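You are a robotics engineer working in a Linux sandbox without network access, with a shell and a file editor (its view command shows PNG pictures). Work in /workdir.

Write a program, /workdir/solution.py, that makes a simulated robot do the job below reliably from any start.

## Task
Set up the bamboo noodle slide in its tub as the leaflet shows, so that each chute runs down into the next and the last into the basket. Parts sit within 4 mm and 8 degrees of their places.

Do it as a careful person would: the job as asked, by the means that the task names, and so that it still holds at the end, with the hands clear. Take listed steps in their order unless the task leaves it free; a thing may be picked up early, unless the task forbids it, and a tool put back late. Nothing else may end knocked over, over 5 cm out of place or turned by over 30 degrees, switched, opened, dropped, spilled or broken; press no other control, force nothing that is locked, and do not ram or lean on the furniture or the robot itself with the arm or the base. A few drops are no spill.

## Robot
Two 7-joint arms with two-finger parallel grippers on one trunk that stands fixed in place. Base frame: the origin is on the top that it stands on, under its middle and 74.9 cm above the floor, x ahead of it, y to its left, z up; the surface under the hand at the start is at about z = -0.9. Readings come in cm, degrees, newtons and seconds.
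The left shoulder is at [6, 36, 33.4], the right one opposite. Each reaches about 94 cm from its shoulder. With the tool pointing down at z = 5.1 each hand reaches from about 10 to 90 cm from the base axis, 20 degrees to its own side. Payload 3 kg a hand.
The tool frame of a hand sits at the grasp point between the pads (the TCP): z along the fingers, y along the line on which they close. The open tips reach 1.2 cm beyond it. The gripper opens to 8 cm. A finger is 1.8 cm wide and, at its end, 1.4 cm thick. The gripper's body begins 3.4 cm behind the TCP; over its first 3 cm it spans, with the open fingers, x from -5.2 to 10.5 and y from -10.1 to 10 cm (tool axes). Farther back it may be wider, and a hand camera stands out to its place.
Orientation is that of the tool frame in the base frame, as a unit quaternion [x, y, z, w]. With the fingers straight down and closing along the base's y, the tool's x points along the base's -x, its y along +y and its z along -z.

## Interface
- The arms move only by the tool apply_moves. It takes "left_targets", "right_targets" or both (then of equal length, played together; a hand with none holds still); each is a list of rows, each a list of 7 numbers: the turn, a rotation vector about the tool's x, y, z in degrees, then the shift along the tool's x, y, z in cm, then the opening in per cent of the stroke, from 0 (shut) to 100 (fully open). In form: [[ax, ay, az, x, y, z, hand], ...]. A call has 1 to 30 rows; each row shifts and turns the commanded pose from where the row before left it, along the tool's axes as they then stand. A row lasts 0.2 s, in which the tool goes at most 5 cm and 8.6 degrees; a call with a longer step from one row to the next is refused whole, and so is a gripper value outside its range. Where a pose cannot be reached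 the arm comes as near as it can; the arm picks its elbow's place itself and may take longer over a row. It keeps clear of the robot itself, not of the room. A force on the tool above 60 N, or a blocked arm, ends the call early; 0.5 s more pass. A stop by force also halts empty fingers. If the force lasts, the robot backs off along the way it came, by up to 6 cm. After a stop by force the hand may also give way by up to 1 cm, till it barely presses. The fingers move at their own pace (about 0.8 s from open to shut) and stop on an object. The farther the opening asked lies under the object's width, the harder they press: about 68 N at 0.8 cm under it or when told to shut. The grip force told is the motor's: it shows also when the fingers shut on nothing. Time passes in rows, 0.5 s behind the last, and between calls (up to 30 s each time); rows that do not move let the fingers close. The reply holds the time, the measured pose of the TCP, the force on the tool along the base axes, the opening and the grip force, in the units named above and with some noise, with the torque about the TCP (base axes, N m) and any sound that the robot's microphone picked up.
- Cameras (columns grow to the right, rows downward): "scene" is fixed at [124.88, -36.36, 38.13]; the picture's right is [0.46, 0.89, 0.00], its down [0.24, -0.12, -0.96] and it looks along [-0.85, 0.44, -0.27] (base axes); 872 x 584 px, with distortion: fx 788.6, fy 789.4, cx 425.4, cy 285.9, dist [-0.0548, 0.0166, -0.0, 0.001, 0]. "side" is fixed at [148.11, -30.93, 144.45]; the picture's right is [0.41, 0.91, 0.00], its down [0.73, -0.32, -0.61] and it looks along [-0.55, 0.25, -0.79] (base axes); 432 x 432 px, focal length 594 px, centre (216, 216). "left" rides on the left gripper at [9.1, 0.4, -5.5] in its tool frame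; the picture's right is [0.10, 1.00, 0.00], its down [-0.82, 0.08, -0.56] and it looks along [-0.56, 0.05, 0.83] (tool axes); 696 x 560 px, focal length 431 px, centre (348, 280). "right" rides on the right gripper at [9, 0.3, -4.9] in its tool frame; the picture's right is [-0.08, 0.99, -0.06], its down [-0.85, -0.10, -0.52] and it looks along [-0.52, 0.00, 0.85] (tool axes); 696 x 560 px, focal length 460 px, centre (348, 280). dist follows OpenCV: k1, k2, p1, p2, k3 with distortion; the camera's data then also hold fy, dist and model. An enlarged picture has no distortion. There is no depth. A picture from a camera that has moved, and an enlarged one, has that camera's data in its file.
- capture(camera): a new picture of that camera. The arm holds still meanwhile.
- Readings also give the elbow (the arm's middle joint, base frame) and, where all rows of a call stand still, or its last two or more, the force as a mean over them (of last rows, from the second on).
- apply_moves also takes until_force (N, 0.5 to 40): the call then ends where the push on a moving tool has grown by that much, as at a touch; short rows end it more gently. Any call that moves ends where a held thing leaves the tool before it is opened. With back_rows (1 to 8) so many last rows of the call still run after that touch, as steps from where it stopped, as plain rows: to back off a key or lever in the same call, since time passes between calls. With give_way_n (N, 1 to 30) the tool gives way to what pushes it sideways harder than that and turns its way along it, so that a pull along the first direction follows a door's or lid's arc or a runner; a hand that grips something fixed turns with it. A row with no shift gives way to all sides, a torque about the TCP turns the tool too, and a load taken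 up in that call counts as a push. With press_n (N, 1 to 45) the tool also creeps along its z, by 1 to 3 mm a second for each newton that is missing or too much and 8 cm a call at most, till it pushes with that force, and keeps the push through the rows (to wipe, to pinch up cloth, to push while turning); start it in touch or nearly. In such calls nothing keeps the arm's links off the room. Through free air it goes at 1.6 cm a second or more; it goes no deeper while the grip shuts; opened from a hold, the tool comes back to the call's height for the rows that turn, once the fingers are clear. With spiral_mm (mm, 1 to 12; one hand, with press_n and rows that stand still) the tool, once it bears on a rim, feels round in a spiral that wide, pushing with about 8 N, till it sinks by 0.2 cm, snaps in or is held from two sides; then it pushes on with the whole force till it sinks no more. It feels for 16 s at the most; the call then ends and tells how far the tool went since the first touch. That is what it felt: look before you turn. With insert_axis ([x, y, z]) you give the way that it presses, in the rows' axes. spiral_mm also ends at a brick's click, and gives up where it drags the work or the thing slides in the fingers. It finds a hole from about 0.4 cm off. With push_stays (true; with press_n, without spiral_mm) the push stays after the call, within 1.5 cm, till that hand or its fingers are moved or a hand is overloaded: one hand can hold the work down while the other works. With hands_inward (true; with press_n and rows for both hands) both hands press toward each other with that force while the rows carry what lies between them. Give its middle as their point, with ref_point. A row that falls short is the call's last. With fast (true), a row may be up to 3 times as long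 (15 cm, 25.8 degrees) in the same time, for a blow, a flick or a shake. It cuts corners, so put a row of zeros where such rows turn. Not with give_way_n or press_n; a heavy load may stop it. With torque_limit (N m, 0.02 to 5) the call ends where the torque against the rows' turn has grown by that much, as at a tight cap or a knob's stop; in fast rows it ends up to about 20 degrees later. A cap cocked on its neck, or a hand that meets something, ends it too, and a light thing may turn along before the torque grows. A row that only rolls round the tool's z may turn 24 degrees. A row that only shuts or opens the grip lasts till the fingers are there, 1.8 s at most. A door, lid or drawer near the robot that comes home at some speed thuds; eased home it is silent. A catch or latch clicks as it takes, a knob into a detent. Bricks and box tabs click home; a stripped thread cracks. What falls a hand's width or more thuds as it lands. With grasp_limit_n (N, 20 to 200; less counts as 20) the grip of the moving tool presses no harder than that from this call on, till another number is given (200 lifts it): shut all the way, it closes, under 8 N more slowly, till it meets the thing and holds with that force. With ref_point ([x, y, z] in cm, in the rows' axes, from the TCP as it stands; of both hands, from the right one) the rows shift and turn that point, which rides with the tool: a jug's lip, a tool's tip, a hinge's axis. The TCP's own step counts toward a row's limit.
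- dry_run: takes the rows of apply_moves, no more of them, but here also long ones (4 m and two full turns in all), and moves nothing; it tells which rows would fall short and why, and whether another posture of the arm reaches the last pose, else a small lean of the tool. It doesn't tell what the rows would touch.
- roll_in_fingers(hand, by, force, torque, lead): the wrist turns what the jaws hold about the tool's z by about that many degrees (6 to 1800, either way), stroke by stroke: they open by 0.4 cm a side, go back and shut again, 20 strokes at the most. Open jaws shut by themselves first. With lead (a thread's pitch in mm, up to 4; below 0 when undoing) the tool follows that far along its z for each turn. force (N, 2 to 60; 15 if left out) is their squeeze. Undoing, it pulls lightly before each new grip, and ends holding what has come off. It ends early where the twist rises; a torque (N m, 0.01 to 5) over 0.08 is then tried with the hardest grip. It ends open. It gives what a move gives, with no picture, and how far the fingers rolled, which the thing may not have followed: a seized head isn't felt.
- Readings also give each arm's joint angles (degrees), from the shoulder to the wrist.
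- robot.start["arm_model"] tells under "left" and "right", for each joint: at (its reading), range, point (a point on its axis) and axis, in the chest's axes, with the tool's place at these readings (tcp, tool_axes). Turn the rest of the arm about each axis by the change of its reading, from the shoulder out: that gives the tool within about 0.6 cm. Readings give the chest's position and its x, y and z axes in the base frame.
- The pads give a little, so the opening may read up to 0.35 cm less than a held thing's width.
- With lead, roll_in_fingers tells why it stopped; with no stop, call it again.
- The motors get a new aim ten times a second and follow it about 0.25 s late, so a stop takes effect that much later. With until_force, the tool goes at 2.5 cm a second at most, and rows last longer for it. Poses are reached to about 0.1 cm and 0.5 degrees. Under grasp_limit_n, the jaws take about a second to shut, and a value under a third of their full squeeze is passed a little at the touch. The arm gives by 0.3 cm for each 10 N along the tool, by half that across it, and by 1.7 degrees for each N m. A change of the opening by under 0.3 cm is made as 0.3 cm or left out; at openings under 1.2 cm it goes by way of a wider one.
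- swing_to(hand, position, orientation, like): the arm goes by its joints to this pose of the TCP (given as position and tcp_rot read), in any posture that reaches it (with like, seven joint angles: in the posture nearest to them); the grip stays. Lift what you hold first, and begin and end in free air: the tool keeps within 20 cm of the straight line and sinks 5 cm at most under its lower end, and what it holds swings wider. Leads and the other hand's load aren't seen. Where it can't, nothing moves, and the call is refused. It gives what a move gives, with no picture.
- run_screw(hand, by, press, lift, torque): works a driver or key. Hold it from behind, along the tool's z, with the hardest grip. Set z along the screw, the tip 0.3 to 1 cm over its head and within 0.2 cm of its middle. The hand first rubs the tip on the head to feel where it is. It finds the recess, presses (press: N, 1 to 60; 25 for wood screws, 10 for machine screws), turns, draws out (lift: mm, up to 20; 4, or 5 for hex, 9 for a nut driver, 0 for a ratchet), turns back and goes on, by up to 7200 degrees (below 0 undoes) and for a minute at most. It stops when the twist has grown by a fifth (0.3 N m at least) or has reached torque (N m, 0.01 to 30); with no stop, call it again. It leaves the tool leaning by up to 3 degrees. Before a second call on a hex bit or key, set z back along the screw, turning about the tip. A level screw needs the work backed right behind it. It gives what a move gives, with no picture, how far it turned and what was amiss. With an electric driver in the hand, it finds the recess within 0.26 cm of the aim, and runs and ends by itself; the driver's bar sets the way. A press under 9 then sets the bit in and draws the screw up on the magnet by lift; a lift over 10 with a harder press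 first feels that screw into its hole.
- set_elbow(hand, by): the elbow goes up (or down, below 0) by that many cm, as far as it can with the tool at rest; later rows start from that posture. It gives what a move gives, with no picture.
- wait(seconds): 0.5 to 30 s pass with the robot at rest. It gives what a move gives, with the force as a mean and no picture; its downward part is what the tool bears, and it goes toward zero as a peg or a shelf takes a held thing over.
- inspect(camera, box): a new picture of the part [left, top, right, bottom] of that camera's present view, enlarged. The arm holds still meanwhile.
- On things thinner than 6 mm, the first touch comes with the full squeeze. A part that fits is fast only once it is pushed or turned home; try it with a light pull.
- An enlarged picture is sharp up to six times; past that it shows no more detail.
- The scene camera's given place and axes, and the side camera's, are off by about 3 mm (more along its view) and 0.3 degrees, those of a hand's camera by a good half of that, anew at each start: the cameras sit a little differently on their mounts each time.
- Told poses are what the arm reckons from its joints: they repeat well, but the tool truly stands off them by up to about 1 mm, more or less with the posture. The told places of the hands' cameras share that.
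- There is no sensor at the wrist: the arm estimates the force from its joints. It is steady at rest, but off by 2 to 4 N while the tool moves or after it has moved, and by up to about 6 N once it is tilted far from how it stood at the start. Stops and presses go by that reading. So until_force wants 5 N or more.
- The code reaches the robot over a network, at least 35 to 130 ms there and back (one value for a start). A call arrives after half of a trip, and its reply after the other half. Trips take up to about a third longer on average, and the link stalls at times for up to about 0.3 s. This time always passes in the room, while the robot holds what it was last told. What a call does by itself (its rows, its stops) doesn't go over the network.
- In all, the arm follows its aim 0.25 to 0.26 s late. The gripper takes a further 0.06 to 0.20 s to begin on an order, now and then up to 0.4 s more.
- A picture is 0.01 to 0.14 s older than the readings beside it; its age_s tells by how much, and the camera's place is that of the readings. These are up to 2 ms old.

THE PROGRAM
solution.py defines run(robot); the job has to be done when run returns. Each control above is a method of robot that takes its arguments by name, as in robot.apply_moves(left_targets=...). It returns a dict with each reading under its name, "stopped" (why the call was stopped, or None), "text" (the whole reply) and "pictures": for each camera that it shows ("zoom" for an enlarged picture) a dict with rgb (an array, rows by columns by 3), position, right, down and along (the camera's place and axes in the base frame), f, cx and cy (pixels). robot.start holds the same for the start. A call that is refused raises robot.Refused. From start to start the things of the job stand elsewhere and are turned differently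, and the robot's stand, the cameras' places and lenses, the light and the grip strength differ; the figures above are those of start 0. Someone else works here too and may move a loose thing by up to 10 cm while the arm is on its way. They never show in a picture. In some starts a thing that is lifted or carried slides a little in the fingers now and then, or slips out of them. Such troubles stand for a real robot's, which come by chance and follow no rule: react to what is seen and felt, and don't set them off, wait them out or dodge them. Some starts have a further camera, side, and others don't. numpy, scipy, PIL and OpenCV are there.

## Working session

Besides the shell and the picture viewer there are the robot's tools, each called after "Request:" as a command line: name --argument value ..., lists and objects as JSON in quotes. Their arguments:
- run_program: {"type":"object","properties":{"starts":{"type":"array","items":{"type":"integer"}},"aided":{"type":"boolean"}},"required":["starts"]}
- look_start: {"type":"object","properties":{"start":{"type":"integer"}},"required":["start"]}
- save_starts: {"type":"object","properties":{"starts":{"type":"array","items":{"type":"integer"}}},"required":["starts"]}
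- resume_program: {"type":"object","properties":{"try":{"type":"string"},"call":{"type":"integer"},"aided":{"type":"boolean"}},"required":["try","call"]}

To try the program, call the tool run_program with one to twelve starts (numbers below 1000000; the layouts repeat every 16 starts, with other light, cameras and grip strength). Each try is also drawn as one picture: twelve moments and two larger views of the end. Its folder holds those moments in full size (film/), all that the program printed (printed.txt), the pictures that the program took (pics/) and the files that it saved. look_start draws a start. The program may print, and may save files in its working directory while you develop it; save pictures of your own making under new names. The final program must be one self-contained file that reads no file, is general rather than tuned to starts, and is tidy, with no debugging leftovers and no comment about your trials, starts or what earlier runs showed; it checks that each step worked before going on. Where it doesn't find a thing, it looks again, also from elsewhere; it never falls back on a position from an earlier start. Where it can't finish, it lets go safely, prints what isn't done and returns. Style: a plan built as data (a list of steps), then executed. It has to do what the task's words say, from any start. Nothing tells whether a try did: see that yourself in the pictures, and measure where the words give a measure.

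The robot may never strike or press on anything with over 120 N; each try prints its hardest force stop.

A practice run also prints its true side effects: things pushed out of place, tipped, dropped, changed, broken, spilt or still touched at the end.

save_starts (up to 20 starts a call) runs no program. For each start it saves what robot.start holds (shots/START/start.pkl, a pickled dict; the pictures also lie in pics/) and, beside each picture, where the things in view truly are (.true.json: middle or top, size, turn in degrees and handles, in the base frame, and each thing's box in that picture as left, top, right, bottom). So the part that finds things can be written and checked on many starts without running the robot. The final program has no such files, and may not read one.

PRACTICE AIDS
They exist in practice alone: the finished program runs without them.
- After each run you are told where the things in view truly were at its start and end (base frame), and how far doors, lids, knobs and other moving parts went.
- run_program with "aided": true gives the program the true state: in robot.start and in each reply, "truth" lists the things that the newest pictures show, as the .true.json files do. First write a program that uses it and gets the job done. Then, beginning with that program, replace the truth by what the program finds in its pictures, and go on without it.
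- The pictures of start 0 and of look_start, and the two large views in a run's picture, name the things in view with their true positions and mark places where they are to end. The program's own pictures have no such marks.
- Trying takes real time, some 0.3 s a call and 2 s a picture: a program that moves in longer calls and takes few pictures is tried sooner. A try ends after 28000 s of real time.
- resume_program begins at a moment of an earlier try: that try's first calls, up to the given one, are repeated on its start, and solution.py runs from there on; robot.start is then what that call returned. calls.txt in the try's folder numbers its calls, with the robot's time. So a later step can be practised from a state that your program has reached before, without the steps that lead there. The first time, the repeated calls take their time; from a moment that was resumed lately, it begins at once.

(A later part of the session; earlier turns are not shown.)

```bash
cd /workdir && ls && ls src dev && wc -l src/* && cat build.sh && cat src/70_task.py
```

```text
build.sh
dev
ed.py
leaf.py
log.sh
mont.py
pics
runs
shots
solution.py
src
start0
tmp
truth.py
vs.py
dev:
base0.py
basket.py
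basket2.py
debug.py
dims.json
dims.py
dims_fit.json
kin0.py
lr.py
mc.py
mkresume.py
resume.py
sim.py
stress.py
stuck.py
survey_run.py
t3.py
t_aim.py
t_boards.py
t_cal.py
t_first.py
t_hand.py
t_leaf.py
t_perview.py
t_perview2.py
t_perview3.py
t_resurvey.py
t_search.py
t_search2.py
tally.py
why.py

src:
00_head.py
10_mesh.py
20_parts.py
30_fit.py
40_search.py
50_motion.py
55_grips.py
60_scene.py
70_task.py
   97 src/00_head.py
  156 src/10_mesh.py
   80 src/20_parts.py
  250 src/30_fit.py
  184 src/40_search.py
  346 src/50_motion.py
   73 src/55_grips.py
  206 src/60_scene.py
  364 src/70_task.py
 1756 total
#!/bin/bash
# build.sh [final] [extra files]
cd /workdir
if [ "$1" = final ]; then cat src/*.py | grep -v '# DEBUG' > solution.py; else cat src/*.py dev/debug.py "$@" > solution.py; fi
python3 -c "import solution" && wc -l solution.py
# ---------------------------------------------------------------- moving a part

GRIP_FORCE = 45
USUAL_STRAIN = 1.5
EASY, HARD = 3.5, 14.0      # costs of a transfer: that of its grip, and the strain at both ends beyond the usual
# How a part is offered to its peg: as the peg is seen, then turned a little, then round about there.
NUDGES = [turn("z", yaw) for yaw in (0, 0, 4, -4, 8, -8, 13, -13)] + [shift(*way) for way in circle(0.22, 0, 5)]


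@dataclass
class Transfer:
    part: Thing
    start: np.ndarray
    hand: Hand
    number: int     # of the grip, among those of the part
    grip: Grip


def transfers(scene, jobs, seating, limit=HARD, each_once=False):
    """Yields the ways to do one of the jobs (a part, its pose, the poses it may go to), the easiest first."""
    queue, order, done, obstacles = [], itertools.count(), set(), functools.cache(scene.obstacles)
    for job, (part, start, goals) in enumerate(jobs):
        ups = np.reshape(goals, (-1, 4, 4))[:, 2]
        for number, grip in enumerate(grips(part.at(start))):
            if (grip.firm or not seating) and start[2] @ grip.T[:, 2] < -0.4 and np.any(ups @ grip.T[:, 2] < -0.4):
                queue += [(grip.cost, next(order), job, [[start], goals], Transfer(part, start, hand, number, grip))
                          for hand in scene.hands]
    heapq.heapify(queue)
    while queue and queue[0][0] < limit:
        cost, _, job, ends, way = heapq.heappop(queue)
        if each_once and job in done:
            continue
        if ends:
            strain = min(way.hand.strain(T @ way.grip.T, way.grip.opening, obstacles(way.hand, way.part)) for T in ends[0])
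            heapq.heappush(queue, (cost + strain - USUAL_STRAIN, next(order), job, ends[1:], way))
        else:
            way.cost = cost + 3  # DEBUG
            done.add(job)
            yield way


def within_grasp(scene, part):
    return any(transfers(scene, [(part, part.T, [part.T])], False))


def handy_poses(scene, jobs, seating=False, limit=HARD):
    """The starting poses of those jobs that can be done, the easiest first."""
    return [way.start for way in transfers(scene, jobs, seating, limit, each_once=True)]


def reach_for(scene, hand, part, tool, onward=()):
    """Brings the hand in front of this pose at the part and looks at both closely. Returns whether there was a way."""
    poses = hand.route(tool @ APPROACH, scene.obstacles(hand), [*line(tool @ APPROACH, tool), *onward])
    if poses:
        hand.follow(poses)
        views = scene.look_closely(hand, part)
        scene.check_unmoved(scene.things, views[:1] + scene.far_views(scene.tub.middle, 55))
    return bool(poses)


def pick_up(scene, hand, part, grip):
    tool = part.T @ grip.T
    hand.settle(tool @ APPROACH, (0, 0, 0))
    if hand.feel_to(tool, force=10):
        raise Trouble(f"the hand met something on its way to the {part.name}")
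    if grip.firm:
        scene.check_unmoved([part], [scene.hand_view(hand)] + scene.far_views(part.middle, 15), share=0)
    hand.set_fingers(0, grasp_limit_n=GRIP_FORCE)
    print("   gripped", hand.width, round(grip.width, 2), "miss", (hand.tool - tool)[:3, 3].round(2))  # DEBUG
    if hand.width < 0.1 or abs(hand.width - grip.width) > 0.5:
        hand.set_fingers(grip.opening)
        raise Trouble(f"the fingers missed the {part.name}")
    hand.load, hand.grip = part.at(inverse(hand.tool) @ part.T), grip
    scene.parts.remove(part)
    scene.seated = {step: seated for step, seated in scene.seated.items() if seated is not part}
    hand.follow(line(hand.aim, shift(z=3) @ hand.aim, 0.6))


def carry_to(scene, hand, goals):
    """Carries the load to just above the easiest of the goals, and returns that goal."""
    obstacles, held, goals = scene.obstacles(hand), inverse(hand.load.T), np.reshape(goals, (-1, 4, 4))
    strains = [hand.strain(tool, hand.grip.opening, obstacles) + np.dot(apart(tool, hand.aim), (1 / 25, 1 / 100))
               for tool in goals @ held]
    for k in np.argsort(strains)[:10]:
        tool = goals[k] @ held
        if strains[k] < np.inf and (poses := hand.route(HOVER @ tool, obstacles, [tool] + line(tool, tool @ APPROACH))):
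            print("   carry strain %.1f" % strains[k], "rows", len(poses), "top %.0f" % max(T[2, 3] for T in poses))  # DEBUG
            hand.follow(poses + poses[-1:])
            return goals[k]
    raise Trouble(f"there is no free way for the {hand.load.name}")


def measure_load(scene, hand):
    """Sees how the load sits in the fingers, in which it may have slid or swung. Returns it as it is in the room."""
    if not hand.holding:
        raise Trouble(f"the {hand.load.name} has slipped out")
    part = hand.carried
    slips = [shift(z=1), turn("y", 9), turn("y", -9)]
    scene.look_closely(hand, part, [hand.tool @ slip @ hand.load.T for slip in slips])
    D = inverse(hand.tool) @ part.T @ inverse(hand.load.T)  # DEBUG
    print("      in hand moved", D[:3, 3].round(2), np.degrees(spin_of(D)).round(1))  # DEBUG
    hand.load.T = inverse(hand.tool) @ part.T
    return part


def lower(hand, tool):
    """Lowers the load by feel. If it sticks when it is already over its peg, it gets a firmer push."""
    hand.settle(HOVER @ tool, hand.load.T[:3, 3])
    if hand.feel_to(shift(z=-0.15) @ tool, 0.25, 6) and 0.25 < (hand.tool - tool)[2, 3] < 1.1 * hand.load.size:
        print("   sticks at", (hand.tool - tool)[2, 3])  # DEBUG
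        hand.feel_to(shift(z=(tool - hand.aim)[2, 3] - 0.5) @ hand.aim, 0.2, 16)


def set_down(scene, hand, places):
    """Lowers the load into one of the places (tub's frame), lets go once it is seen to sit there, and looks again."""
    place = inverse(scene.tub.T) @ carry_to(scene, hand, scene.tub.T @ places)
    for nudge in NUDGES:
        part, goal = measure_load(scene, hand), scene.tub.T @ place
        print("   at", (part.T - goal)[:3, 3].round(2), "deg %.1f" % apart(part.T, goal)[1])  # DEBUG
        if misfit(part, [goal]) < 0.9:
            break
        if part.T[2, 3] < goal[2, 3] + 1.7:
            hand.follow(line(hand.aim, shift(z=(HOVER @ goal - part.T)[2, 3]) @ hand.aim, 0.6))
        if np.greater(apart(HOVER @ goal @ inverse(hand.load.T), hand.aim), (1.2, 8.0)).any():
            place = inverse(scene.tub.T) @ carry_to(scene, hand, scene.tub.T @ places)
        else:
            lower(hand, goal @ nudge @ inverse(hand.load.T))
            print("   touched", (hand.tool @ hand.load.T - goal)[:3, 3].round(2), hand.reply[hand.name + "_ft_force"])  # DEBUG
    else:
        raise Trouble(f"the {part.name} doesn't go down into its place")
    part = let_go(scene, hand)
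    scene.look_closely(hand, part, [righted(part, tilt).T for tilt in (0, min(part.tilt, 76))])
    print("   left at", (part.T - scene.tub.T @ place)[:3, 3].round(2), "deg %.1f" % apart(part.T, goal)[1])  # DEBUG


def let_go(scene, hand):
    scene.parts.append(hand.carried)
    hand.load = None
    hand.set_fingers(hand.grip.opening)
    hand.follow(line(hand.aim, hand.aim @ APPROACH, 1.0))
    return scene.parts[-1]


def free_poses(scene, part, attitudes):
    """Poses in which the part can rest on a board or on the table between the things, with room all round."""
    table = scene.tub.T[2, 3]
    points = np.concatenate([thing.cloud for thing in scene.things + scene.boards if thing is not part])
    points, heights = points[:, :2], points[:, 2] - table
    anything, raised = cKDTree(points), cKDTree(points[heights > BOARD + 0.1])
    steps = cKDTree(points[(heights > 0.1) & (np.abs(heights - BOARD) > 0.1)])
    grid = FIRST_CELL + np.argwhere(np.ones(CELLS)[::5, ::5]) * 5 * CELL
    inside, room = scene.inland(grid), steps.query(grid)[0]
    for fallen in (other for other in scene.parts if other is not part and other.tilt > 30):
        room = np.minimum(room, np.linalg.norm(grid - fallen.middle[:2], axis=1) - 16)
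    merit = np.minimum(room, 11) + np.minimum(inside, 15) / 3 - np.linalg.norm(grid - part.middle[:2], axis=1) / 15
    grid, poses = grid[np.argsort(-merit)][(np.minimum(inside, room) > 4)[np.argsort(-merit)]], []
    for _ in range(min(8, len(grid))):
        spot, grid = grid[0], grid[np.argsort(np.linalg.norm(grid - grid[0], axis=1) < 10, kind="stable")]
        floor, taken = (table + BOARD, raised) if anything.query(spot)[0] < 1 else (table, anything)
        laid = [resting(part.at(turn("z", yaw) @ T), *spot, floor) for T in attitudes for yaw in range(0, 360, 30)]
        poses += [thing.T for thing in laid if taken.query(thing.cloud[::5, :2])[0].min() > 2]
    return [T for T in poses if part not in scene.parts or np.greater(apart(T, part.T), (5, 40)).any()]


def standing_up(part, poses):
    """The jobs of standing the part up where it would lie in each of these poses."""
    return [(part, T, [righted(part.at(T), SELF_RIGHTING.get(part.kind, 0)).T]) for T in poses]


def stopovers(scene, part, seats):
    """Yields lists of poses to set a part down in for a new grip: upright, else as near to that as can be."""
    upright = free_poses(scene, part, [righted(part, min(part.tilt, SELF_RIGHTING.get(part.kind, 0))).T])
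    if part.kind == "chute":
        yield handy_poses(scene, [(part, T, seats) for T in upright], True, EASY)
    yield upright
    lying = handy_poses(scene, standing_up(part, free_poses(scene, part, ON_ITS_SIDE[part.kind])))
    yield lying[:len(lying) // 2]
    yield lying[len(lying) // 2:]
    yield free_poses(scene, part, HALF_TURNED.get(part.kind, []) if part.tilt > 115 else [])


def move(scene, parts, goals, seating):
    """Takes the easiest of the parts to one of the goals. Returns whether there was a way to try it."""
    places = [inverse(scene.tub.T) @ goal for goal in goals]
    ways = transfers(scene, [(part, part.T, goals) for part in parts], seating, np.inf if seating else HARD)
    for way in itertools.islice(ways, 25):
        hand, part = way.hand, way.part
        planned, hand.opening = part.T @ way.grip.T, way.grip.opening
        print("   reach", hand.name, part.kind, part.middle.round(1), "cost %.1f" % way.cost, "grip", way.number, way.grip.T[:3, 3].round(1), "lean %.0f" % angle(planned[:3, 2], -UP), "open %.1f" % way.grip.opening, "" if seating else "STOPOVER")  # DEBUG
        if reach_for(scene, hand, part, planned):
            grip = grips(part)[way.number]
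            change = np.max(np.divide(apart(part.T @ grip.T, planned), (2.5, 15.0)))
            if change < 0.2 or change < 1 and hand.strain(part.T @ grip.T, grip.opening, scene.obstacles(hand, part)) < np.inf:
                pick_up(scene, hand, part, grip)
                set_down(scene, hand, places)
            else: print("   jumps: replanning", change)  # DEBUG
            scene.park(hand)
            return True
        print("   no route", hand.name, way.number, round(way.cost, 1))  # DEBUG
    return False


def drags(scene, chute):
    """Yields the hand, its pose on top of a chute that lies on its side, and a shift after which a grip reaches that."""
    obstacles = {hand: scene.obstacles(hand, chute) for hand in scene.hands}
    along, spread = chute.T[:3, :3] @ PIPE[:3, 0], chute.cloud - chute.middle
    core = chute.cloud - (spread - np.outer(spread @ along, along)) / 4     # the skin may brush what it lies against
    ends = []
    for way in carry(turn("z", heading(along)), circle(1, 0, 36)):
        if -0.55 < way @ chute.T[:3, :3] @ PIPE[:3, 2] < 0.2:               # drawn sideways, it would roll
            free = [min(each.room(core + way * far) for each in obstacles.values()) > 0.3 for far in range(1, 16)]
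            ends += [shift(*way * far) @ chute.T for far in range(3, 16, 3)
                     if all(free[:far]) and scene.inland(chute.middle + way * far) > -5]
    tips = chute.outward(carry(PIPE, np.outer([0, 2.5, -2.5, 5, -5], [1, 0, 0]))) + UP * (2.25 * chute.size + 1.3)
    tools = [tool_pose(tip, yaw, pitch) for tip in tips for yaw in range(0, 360, 12) for pitch in (0, 15, -15)]
    starts = [(hand.strain(tool, 0, obstacles[hand]), hand, tool) for hand in scene.hands for tool in tools]
    starts = sorted((start for start in starts if start[0] < np.inf), key=lambda start: start[0])
    anyhow = [] if within_grasp(scene, chute) else [(chute, T, [T]) for T in ends]
    for end in handy_poses(scene, standing_up(chute, ends)) + handy_poses(scene, anyhow):
        change = end @ inverse(chute.T)
        for _, hand, tool in starts[:40]:
            if all(hand.strain(T, 0, obstacles[hand]) < np.inf for T in line(tool, change @ tool, 1.5)):
                yield hand, tool, change
                break


def drag_clear(scene, part):
    """Draws a chute that no grip reaches into the open, under the shut fingers. Returns whether there was a way to."""
    for hand, tool, change in drags(scene, part):
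        before, hand.opening = part.T, 0
        if reach_for(scene, hand, part, tool, line(tool, change @ tool)):
            print("   drag reach", hand.name, part.middle.round(1), "cost 0 by", change[:3, 3].round(1), "lean %.0f" % angle(tool[:3, 2], -UP))  # DEBUG
            if apart(part.T, before)[0] > 1:
                raise Trouble(f"the {part.name} has shifted")
            if hand.feel_to(shift(z=1) @ tool) or not hand.feel_to(shift(z=-0.7) @ tool, 0.25, 6):
                raise Trouble(f"the fingers missed the {part.name}")
            hand.follow(line(hand.aim, change @ hand.aim, 0.55), press_n=7, insert_axis=(-hand.aim[2, :3]).tolist())
            hand.aim = hand.tool
            hand.follow(line(hand.aim, hand.aim @ APPROACH, 1.0))
            scene.look_closely(hand, part, line(before, change @ before, 2.0))
            print("   dragged", (part.T - before)[:3, 3].round(1), apart(part.T, before))  # DEBUG
            if apart(part.T, before)[0] < 1:
                raise Trouble(f"the {part.name} doesn't slide")
            scene.park(hand)
            return True
    return False


def in_the_way(scene, part):
    """A part that keeps the hands from this one, if there is one. The slide can only be taken down from its top."""
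    bare = copy.copy(scene)
    bare.parts = []
    for other in dict.fromkeys([part, *scene.slide[1:], *scene.parts]):
        bare.parts.append(other)
        if not within_grasp(bare, part):
            return [] if other is part else scene.slide[-1:] if other in scene.slide else [other]
    return []


def advance(scene, step, parts):
    """Seats one of the parts if the step calls for it, or else gets one to stand free. Returns whether it had a way."""
    due = [part for part in parts if part.kind == step.kind and part not in scene.slide]
    seats = step.seats(scene, due[0]) if due else []
    if move(scene, due, seats, True):
        return True
    free = [part for part in parts if within_grasp(scene, part)]
    return (any(move(scene, [part], poses, False) for part in free for poses in stopovers(scene, part, seats))
            or any(drag_clear(scene, part) for part in parts if part.kind == "chute" and 55 < part.tilt < 135)
            or any(move(scene, [part], free_poses(scene, part, [part.T]), False) for part in free))


def work_on(scene, step):
    """Makes one move toward the step: with a part that has fallen near the tub, with its own, or with one in the way."""
    loose = [part for part in scene.parts if part not in scene.slide]
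    strays = [part for part in loose if scene.in_tub(part, 12 * (part.tilt > 30))]
    for parts in (strays, [part for part in loose if part.kind == step.kind and part not in strays]):
        if advance(scene, step, parts) or any(advance(scene, step, in_the_way(scene, part)) for part in parts):
            return
    for hand in scene.hands:
        hand.mishaps.clear()
    raise Trouble("its part is out of sight or out of reach")


def withdraw(scene, hand):
    """Gets a hand clear after a mishap. What it still holds is first set down in a free spot."""
    hand.mishaps.append(hand.aim)
    if hand.load:
        hand.follow([hand.aim] * 5)    # fingers that have lost their hold shut meanwhile
    if hand.holding:
        hand.feel_to(shift(z=3) @ hand.aim)
        try:
            carry_to(scene, hand, free_poses(scene, hand.carried, [pose(), *ON_ITS_SIDE[hand.load.kind]]))
        except Trouble as trouble:
            if not hand.holding:
                raise
            print(f"The {hand.load.name} is let down where it is: {trouble}.")
        hand.feel_to(shift(z=scene.tub.T[2, 3] - hand.carried.corners[:, 2].min()) @ hand.aim, force=6)
        let_go(scene, hand)
    elif hand.opening == 0 and hand.width > 0.1:
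        hand.set_fingers(hand.width + 1)
    room = functools.partial(scene.obstacles(hand).hand_room, opening=hand.width)
    dropped, hand.load = hand.load, None
    if room(hand.aim) < 2 or hand.aim[2, 3] < (28 if dropped else 8):
        hand.feel_to(max(hand.aim @ APPROACH, shift(z=7) @ hand.aim, key=room), force=15)
    scene.park(hand)


# ---------------------------------------------------------------- the plan

@dataclass(frozen=True)
class Step:
    words: str
    kind: str           # the part
    place: tuple        # x and y in the tub
    turns: int          # in how many ways round the part may sit
    yaw: float = 0.0    # which way it points in the tub
    post: str = ""      # the post that it sits on

    def seats(self, scene, part):
        """The poses in which the part is in its place."""
        tub = scene.tub
        places = [tub.outward((*self.place, TUB_FLOOR))]
        if self.post:
            places = [post.outward(UP * SHOULDER[self.post]) for post in scene.slide if post.kind == self.post]
        yaw = heading((part if self.kind == "basket" else tub).T[:3, 0]) + self.yaw
        return [shift(*place) @ turn("z", yaw + 360 * k / self.turns) for place in places for k in range(self.turns)]


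PLAN = [Step("basket into the ring", "basket", RING, 18),
        Step("tall post onto its peg", "tall", PEGS["tall"], 4),
        Step("medium post onto its peg", "medium", PEGS["medium"], 4),
        Step("short post onto its peg", "short", PEGS["short"], 4),
        Step("chute onto the short post, running into the basket", "chute", PEGS["short"], 1, 180, "short"),
        Step("chute onto the medium post, running into the low chute", "chute", PEGS["medium"], 1, -90, "medium"),
        Step("chute onto the tall post, running into the middle chute", "chute", PEGS["tall"], 1, 0, "tall")]
SPARE_ROUNDS = 16


def run(robot):
    scene, known = Scene(robot), False
    for _ in range(len(PLAN) + SPARE_ROUNDS):
        try:
            if not known:
                for hand in scene.hands if scene.tub else ():
                    withdraw(scene, hand)
                scene.survey(PLAN)
            step = next((step for step in PLAN if step not in scene.seated), None)
            if step is None:
                scene.check_unmoved(scene.slide, scene.far_views(scene.tub.middle + 8 * UP, 24))
                print("The slide is set up.")
                return
            print(f"Next: {step.words}.")
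            work_on(scene, step)
            scene.take_stock(PLAN)
            known = True
        except (Trouble, robot.Refused) as trouble:
            print(f"Looking again: {trouble}.")
            known = False
    for hand in scene.hands:
        try:
            withdraw(scene, hand)
        except (Trouble, robot.Refused) as trouble:
            print(f"The {hand.name} hand can't get clear: {trouble}.")
    print("Not done:", "; ".join(step.words for step in PLAN if step not in scene.seated) or "the last check")
```

```bash
cd /workdir && cat src/00_head.py src/60_scene.py src/55_grips.py
```

```text
"""Sets up the bamboo noodle slide in its tub, in the order of the leaflet.

The parts are found by fitting meshes of them to the edges in the pictures. Every move is first played through
on a model of the arm and checked for room. Lengths are in cm, angles in degrees, poses are 4 x 4 matrices.
"""
import copy
import functools
import heapq
import itertools
from collections import Counter
from dataclasses import dataclass, replace

import cv2
import numpy as np
from scipy import ndimage
from scipy.spatial import ConvexHull, cKDTree
from scipy.spatial.transform import Rotation


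class Trouble(Exception):
    """A step did not work out; the program looks again and retries."""


# ---------------------------------------------------------------- poses

UP = np.array([0.0, 0.0, 1.0])


def pose(rotation=None, position=(0, 0, 0)):
    T = np.eye(4)
    if rotation is not None:
        T[:3, :3] = rotation
    T[:3, 3] = position
    return T


def shift(x=0.0, y=0.0, z=0.0):
    return pose(None, (x, y, z))


def spin(vector):
    """Rotation matrix of a rotation vector in radians."""
    return cv2.Rodrigues(np.asarray(vector, float))[0]


def spin_of(matrix):
    return Rotation.from_matrix(matrix[:3, :3]).as_rotvec()


def turn(axis, degrees):
    return pose(spin(np.eye(3)["xyz".index(axis)] * np.radians(degrees)))


def inverse(T):
    return pose(T[:3, :3].T, -T[:3, :3].T @ T[:3, 3])


def carry(T, points):
    return np.asarray(points, float) @ T[:3, :3].T + T[:3, 3]


def unit(v):
    return v / np.maximum(np.linalg.norm(v, axis=-1, keepdims=True), 1e-12)


def angle(a, b):
    return float(np.degrees(np.arccos(np.clip(unit(a) @ unit(b), -1, 1))))


def heading(v):
    return float(np.degrees(np.arctan2(v[1], v[0])))


def wrap(degrees, period=360.0):
    return (degrees + period / 2) % period - period / 2


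def apart(A, B):
    """Distance and angle between two poses."""
    cosine = (np.trace(A[:3, :3].T @ B[:3, :3]) - 1) / 2
    return float(np.linalg.norm(A[:3, 3] - B[:3, 3])), float(np.degrees(np.arccos(np.clip(cosine, -1, 1))))


def nudged(T, step, pivot):
    """The pose T, turned about the pivot by the step's first half (radians) and shifted by its second."""
    rotation = spin(step[:3])
    return pose(rotation, pivot - rotation @ pivot + step[3:]) @ T


def twisted_like(T, model):
    """The pose T, turned about its own z to come as near to the model as it can."""
    return T @ turn("z", heading(T[:3, :3].T @ model[:3, 0]))


DOWN = turn("y", 180)


# ---------------------------------------------------------------- what the robot knows of the table

# Where the left hand's camera looks (x, y), and the tool's yaw and pitch for it; the right hand mirrors this.
OVERVIEW = [(50, -5, -45, 12), (48, 3, 45, 28), (48, 12, 125, 10), (52, 34, 120, 14), (44, 40, 45, 30), (46, 36, -45, 14)]
OUTSKIRTS = [(26, 52, -45, 5), (32, 56, 45, 15), (64, 52, 45, 25), (68, 30, -45, 15), (68, 5, 45, 25), (32, 22, 125, 5)]


class Scene:
    def __init__(self, robot):
        self.robot = robot
        self.hands = [Hand(robot, name) for name in ("left", "right")]
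        self.camera = Camera("scene")
        self.tub = self.leaflet = self.trim = None
        self.parts = []     # all but the one in a hand
        self.seated = {}    # the part that sits in the place of each step that is done
        self.boards = []
        self.alarms = []    # where things stood that seemed to have moved

    @property
    def things(self):
        return [thing for thing in (self.tub, self.leaflet, *self.parts) if thing]

    @property
    def slide(self):
        return [self.tub, *self.seated.values()]

    def obstacles(self, hand, without=None):
        other, = (each for each in self.hands if each is not hand)
        things = [*self.things, *self.boards, hand.stand, other.stand, *other.body()]
        return Obstacles([thing for thing in things if thing is not without], self.tub.T[2, 3] if self.tub else 0.0)

    def park(self, hand):
        if apart(hand.aim, hand.home)[0] > 1:
            hand.travel(hand.home, self.obstacles(hand))
            hand.straighten()

    def view(self, picture, holder=None):
        """The picture of a hand's camera, or else of the scene camera."""
        blinds = [thing for hand in self.hands for thing in hand.body(hand is holder, girth=10)]
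        if holder:
            return View(picture, holder.camera, blinds, holder.arm.slopes(holder.joints, picture["position"]))
        return View(picture, self.camera, blinds)

    def hand_view(self, hand):
        return self.view(self.robot.capture(camera=hand.name)["pictures"][hand.name], hand)

    def far_views(self, middle, radius):
        """The scene camera's enlarged picture of a ball, if it shows some of it."""
        whole = View(self.robot.start["pictures"]["scene"], self.camera)
        pixel, depth = whole.project(middle)
        box = np.clip(pixel + np.outer([-1, 1], [1, 0.8]) * radius * whole.f / depth, 0, whole.extent).astype(int)
        if np.min(box[1] - box[0]) < 40:
            return []
        return [self.view(self.robot.inspect(camera="scene", box=box.ravel().tolist())["pictures"]["zoom"])]

    def look_around(self, places):
        views = []
        for hand in self.hands:
            obstacles, hand.opening = self.obstacles(hand), 2.0
            for x, y, yaw, pitch in places:
                target = np.array([x, y * hand.side + 4, 2.0])
                tool = hand.view_pose(target, 52, hand.arm.easy_yaw(target) + yaw * hand.side, pitch)
                if poses := hand.route(tool, obstacles):
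                    hand.follow(poses)
                    views.append(self.hand_view(hand))
            self.park(hand)
        return views

    def calibrate(self, things, views, reaches):
        """Fits the errors of all cameras along with the poses and the size of these things."""
        cameras = [self.camera] + [hand.camera for hand in self.hands]
        fit(things, views, self.things, reaches, cameras, rigid=False, resize=True)
        self.trim = self.camera.errors

    def aim_scene_camera(self, things, far):
        """Finds which way the scene camera points, since that can be farther off than a fit reaches."""
        def match(errors):
            self.camera.errors = errors
            return sum(np.sum(trace.search(0.3).clear * np.exp(-(trace.off / 0.25) ** 2)) for trace in found)

        found = [trace for thing in things for trace in traces(thing, far, things)]
        turns = itertools.product(np.radians(np.linspace(-1.8, 1.8, 29)), repeat=2)
        self.camera.errors = max((np.r_[tilt, pan, np.zeros(11)] for tilt, pan in turns), key=match)

    def find_fixtures(self, close, far):
        """Finds the tub and the leaflet. The first time, they serve to calibrate the cameras and their colours."""
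        tub = find_tub(close, self.tub, self.parts)
        if not self.tub:
            self.calibrate([tub], close, COARSE + FINE)
        leaflet = find_leaflet(close, self.leaflet, tub, self.parts)
        if min(judge(tub, close, self.parts), leaflet.score) < LIKELY:
            return False
        if not self.tub:
            self.aim_scene_camera([tub, leaflet], far)
            self.calibrate([tub], close + far, FINE)
            balance_white(leaflet, close + far)
            self.tub = tub
        self.move_slide(tub.T)
        self.leaflet = leaflet
        return True

    def move_slide(self, T):
        change = T @ inverse(self.tub.T)
        for thing in self.slide:
            thing.T = change @ thing.T

    def in_tub(self, part, margin=0.0):
        return np.all(np.abs(self.tub.inward(part.middle)[:2]) - margin < TUB)

    def inland(self, points):
        """How far the points are inside the outline of all that stands on the table, where the table is sure to be."""
        sides = ConvexHull(np.concatenate([thing.corners[:, :2] for thing in self.things + self.boards])).equations
        return -np.max(points[..., :2] @ sides[:, :2].T + sides[:, 2], axis=-1)

    def still_seated(self, views):
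        """The seated parts that are seen to sit as they were left, and the posts that such chutes hide."""
        kept = {}
        for step, part in reversed(self.seated.items()):
            seen, others = part.at(part.T), [thing for thing in self.things if thing is not part]
            if any(upper.post == part.kind for upper in kept) or \
                    refit(seen, views, others) > LIKELY and misfit(seen, [part.T]) < 1:
                kept[step] = part
        return list(kept.values())

    def survey(self, plan):
        """Finds everything afresh with both hands' cameras, looking farther out if something is missing."""
        for hand in self.hands:
            self.park(hand)
        close = []
        for places in (OVERVIEW, OUTSKIRTS):
            close += self.look_around(places)
            far = self.far_views(np.array([45, 4, 8]), 62)
            if found := self.find_fixtures(close, far):
                hints, known = self.parts, self.still_seated(close + far)
                self.parts = find_parts(close, far, self.tub, self.leaflet, known, hints)
                if not hints:
                    self.aim_scene_camera(self.things, far)
                    self.calibrate([self.tub, *self.parts], close + far, COARSE[1:] + FINE)
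                if len(self.boards) < 2:
                    self.boards = find_boards(close, self.tub.T[2, 3], self.parts)
                self.take_stock(plan)
                debug("survey", self, close + far, self.things)  # DEBUG
                if len(self.parts) == KIT.total():
                    return
        if not found:
            raise Trouble("the tub and the leaflet are not to be seen")

    def take_stock(self, plan):
        """Works out which steps are done. A part that was seated before gets the whole tolerance."""
        before, self.seated = self.seated, {}
        for step in plan:
            for part in self.parts:
                if part.kind == step.kind and misfit(part, step.seats(self, part)) < (1.0 if step in before else 0.8):
                    self.seated[step] = part

    def check_unmoved(self, things, views, blinds=(), share=0.45):
        """Raises Trouble if a thing is in plain view but not in its place, unless it was found there again before."""
        for thing in things:
            others = [other for other in (*self.things, *blinds) if other is not thing]
            clear = [trace.view for trace in traces(thing, views, others) if trace.share > share]
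            if clear and all(np.linalg.norm(thing.middle - place) > 0.6 for place in self.alarms):
                found = best_fit(copies([thing]), clear, others, (0.4,) + FINE)
                print(f"      unmoved {thing.kind} {found.score:.2f}", end="\n" if thing is things[-1] else "")  # DEBUG
                if found.score < 0.33:
                    debug("moved", self, views, [found])  # DEBUG
                    self.alarms.append(thing.middle)
                    raise Trouble(f"the {thing.name} is no longer where it was")

    def measure_slide(self, views, part):
        """Finds the tub again, which shifts easily, and trims the scene camera to agree with the hand's."""
        self.camera.errors, others = self.trim, [part, self.leaflet, *self.parts]
        stay, *aside = jogged(self.tub)
        fit([stay], views, others, (0.4,) + FINE)
        best = best_fit(aside, views, others, COARSE + FINE[2:])
        if best.score > judge(stay, views, others) + 0.04 and abs(best.T - stay.T)[2, 3] < 0.2:
            print("      tub jumps", (best.T - self.tub.T)[:3, 3], best.score, stay.score)  # DEBUG
            self.move_slide(best.T)
        fit(self.slide, views, others, (0.4,) + FINE, [self.camera])
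        self.check_unmoved([self.tub], views, [part])

    def look_closely(self, hand, part, guesses=()):
        """Measures a part from the hand and from afar. In the tub, the slide is measured in the same pictures."""
        views = [self.hand_view(hand)]
        if self.in_tub(part):
            views += self.far_views((part.middle + self.tub.middle) / 2 + UP, 22)
            self.measure_slide(views, part)
        else:
            views += self.far_views(part.middle, 19)
        refit(part, views, self.things, guesses, tenon_shows=not hand.load)
        if part.kind == "chute" and part.tilt > 8 and not hand.load:
            turn_to_wall(part, views, [thing for thing in self.things if thing is not part])
        debug("close", self, views, [part] + [t for t in self.slide if t is not part])  # DEBUG
        if judge(part, views, self.things) < LIKELY:
            raise Trouble(f"the {part.name} is not where it should be")
        return views


def misfit(part, seats):
    """How far the part is from the nearest of the seats, as a share of the 4 mm and 8 degrees allowed.

    The turn of a round part doesn't count: a post that is down on its square peg can't be turned wrongly.
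    """
    seats = [seat if part.kind == "chute" else twisted_like(seat, part.T) for seat in seats]
    return min((np.max(np.divide(apart(part.T, seat), (0.4, 8.0))) for seat in seats), default=np.inf)


# ---------------------------------------------------------------- ways to hold the parts

@dataclass
class Grip:
    T: np.ndarray       # the tool's pose in the part's frame
    width: float
    opening: float
    cost: float
    firm: bool = True   # good for seating the part, not only for moving it


def post_grips(height, size):
    width, top, length = 3.6 * size, height * size - 1.55, (height + 1.29) * size
    for yaw, spare in itertools.product(range(0, 360, 15), (2.4, 1.0)):
        for pitch in (0, 20, -20, 35, -35, 45, -45, 55, -55):           # by the top
            T = tool_pose(UP * top, yaw, pitch) @ shift(z=-0.35)
            yield Grip(T, width, width + spare, abs(pitch) / 20 + 1.5 / spare)
        pitches = (70, -70, 90, -90, 110, -110, 130, -130) if abs(wrap(yaw, 180)) < 35 else ()
        for pitch, back in itertools.product(pitches, (0.2, 0.7)):
            cost = 1.5 / spare + 5 * back - 1
            for z in np.arange(top, 1, -2):                             # from the side, when it lies
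                T = tool_pose(UP * z, yaw, pitch) @ shift(z=-back)
                yield Grip(T, width, width + spare, cost + abs(z - height / 2) / 3, False)
            if abs(pitch) == 90 and length + spare < 8:                 # by its ends
                T = tool_pose(UP * length / 2, yaw, pitch) @ shift(z=-back - 0.1) @ turn("z", 90)
                yield Grip(T, length, length + spare, cost + 2, False)


def basket_grips(size):
    for yaw in range(0, 360, 20):
        rim = turn("z", yaw) @ shift(0, 4.15 * size, 3.3 * size) @ turn("x", -20)
        for flip in (0, 180):    # by the rim, or by the foot
            yield Grip(rim @ turn("z", flip) @ DOWN, 0.4, 2.2, 0.0)
            yield Grip(turn("x", 180) @ tool_pose((0, 0, 0), yaw, 28) @ turn("z", flip), 6 * size, 8.0, 3.0, False)


def chute_grips(size):
    pipe = pose(PIPE[:3, :3], PIPE[:3, 3] * size)
    places, pitches = (2, 1, 0, -1, -2, 3.5, -3.5, 5, -5, 6.5, -6.5), (0, 15, -15, 30, -30, 42, -42)
    for flip, along, pitch in itertools.product((0, 180), places, pitches):
        cost, firm = abs(along - 2) / 5 + max(abs(along) - 2, 0) / 2 + abs(pitch) / 20, abs(along) < 6
        over = turn("z", flip) @ DOWN @ shift(x=along)
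        for roll, spare in itertools.product((0, 180), (2.0, 0.9)):    # across the trough
            yield Grip(pipe @ turn("x", roll) @ over @ shift(z=0.1) @ turn("y", pitch),
                       4.4 * size, 4.4 * size + spare, cost + 1.5 / spare, firm)
        for side in (1, -1):                                            # by one side wall
            yield Grip(pipe @ over @ shift(0, 1.97 * size * side, -0.1) @ turn("x", 9 * side) @ turn("y", pitch),
                       0.5, 1.4, cost + 4, firm)
    for flip in (90, -90):
        for roll in (0, 20, -20, 28, -28, 34, -34):                     # by the end wall
            T = pipe @ shift(-8.1 * size, 0, 0.15) @ turn("x", roll) @ turn("z", flip) @ DOWN
            yield Grip(T, 0.4, 2.0, 5, False)
        for roll, back, spare in itertools.product(range(90, 271, 10), (0.75, 1.3), (1.4, 0.8)):    # by the socket
            T = shift(z=0.25 * size) @ turn("x", roll) @ shift(z=back * np.sin(np.radians(roll)) ** 2)
            yield Grip(T @ turn("z", flip) @ DOWN, 2.8 * size, 2.8 * size + spare, 3 * back + 1.5 / spare, False)


@functools.cache
def kit_grips(kind, size):
    """The grips in which the hand keeps off the rest of the part."""
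    maker = {"basket": basket_grips, "chute": chute_grips}.get(kind) or functools.partial(post_grips, SHOULDER[kind])
    cloud = Thing(kind, SHAPES[kind], pose(), size).cloud
    return [grip for grip in maker(size) if hand_room(grip.T, grip.opening, cloud, body_margin=0.1) > 0.1]


def grips(part):
    """All grips for a part. Those of a round part are laid out by the room's axes, whatever its own turn."""
    if part.kind == "chute":
        return kit_grips(part.kind, part.size)
    first = turn("z", heading(part.T[2 if 20 < part.tilt < 160 else 0]))
    return [replace(grip, T=first @ grip.T) for grip in kit_grips(part.kind, part.size)]
```

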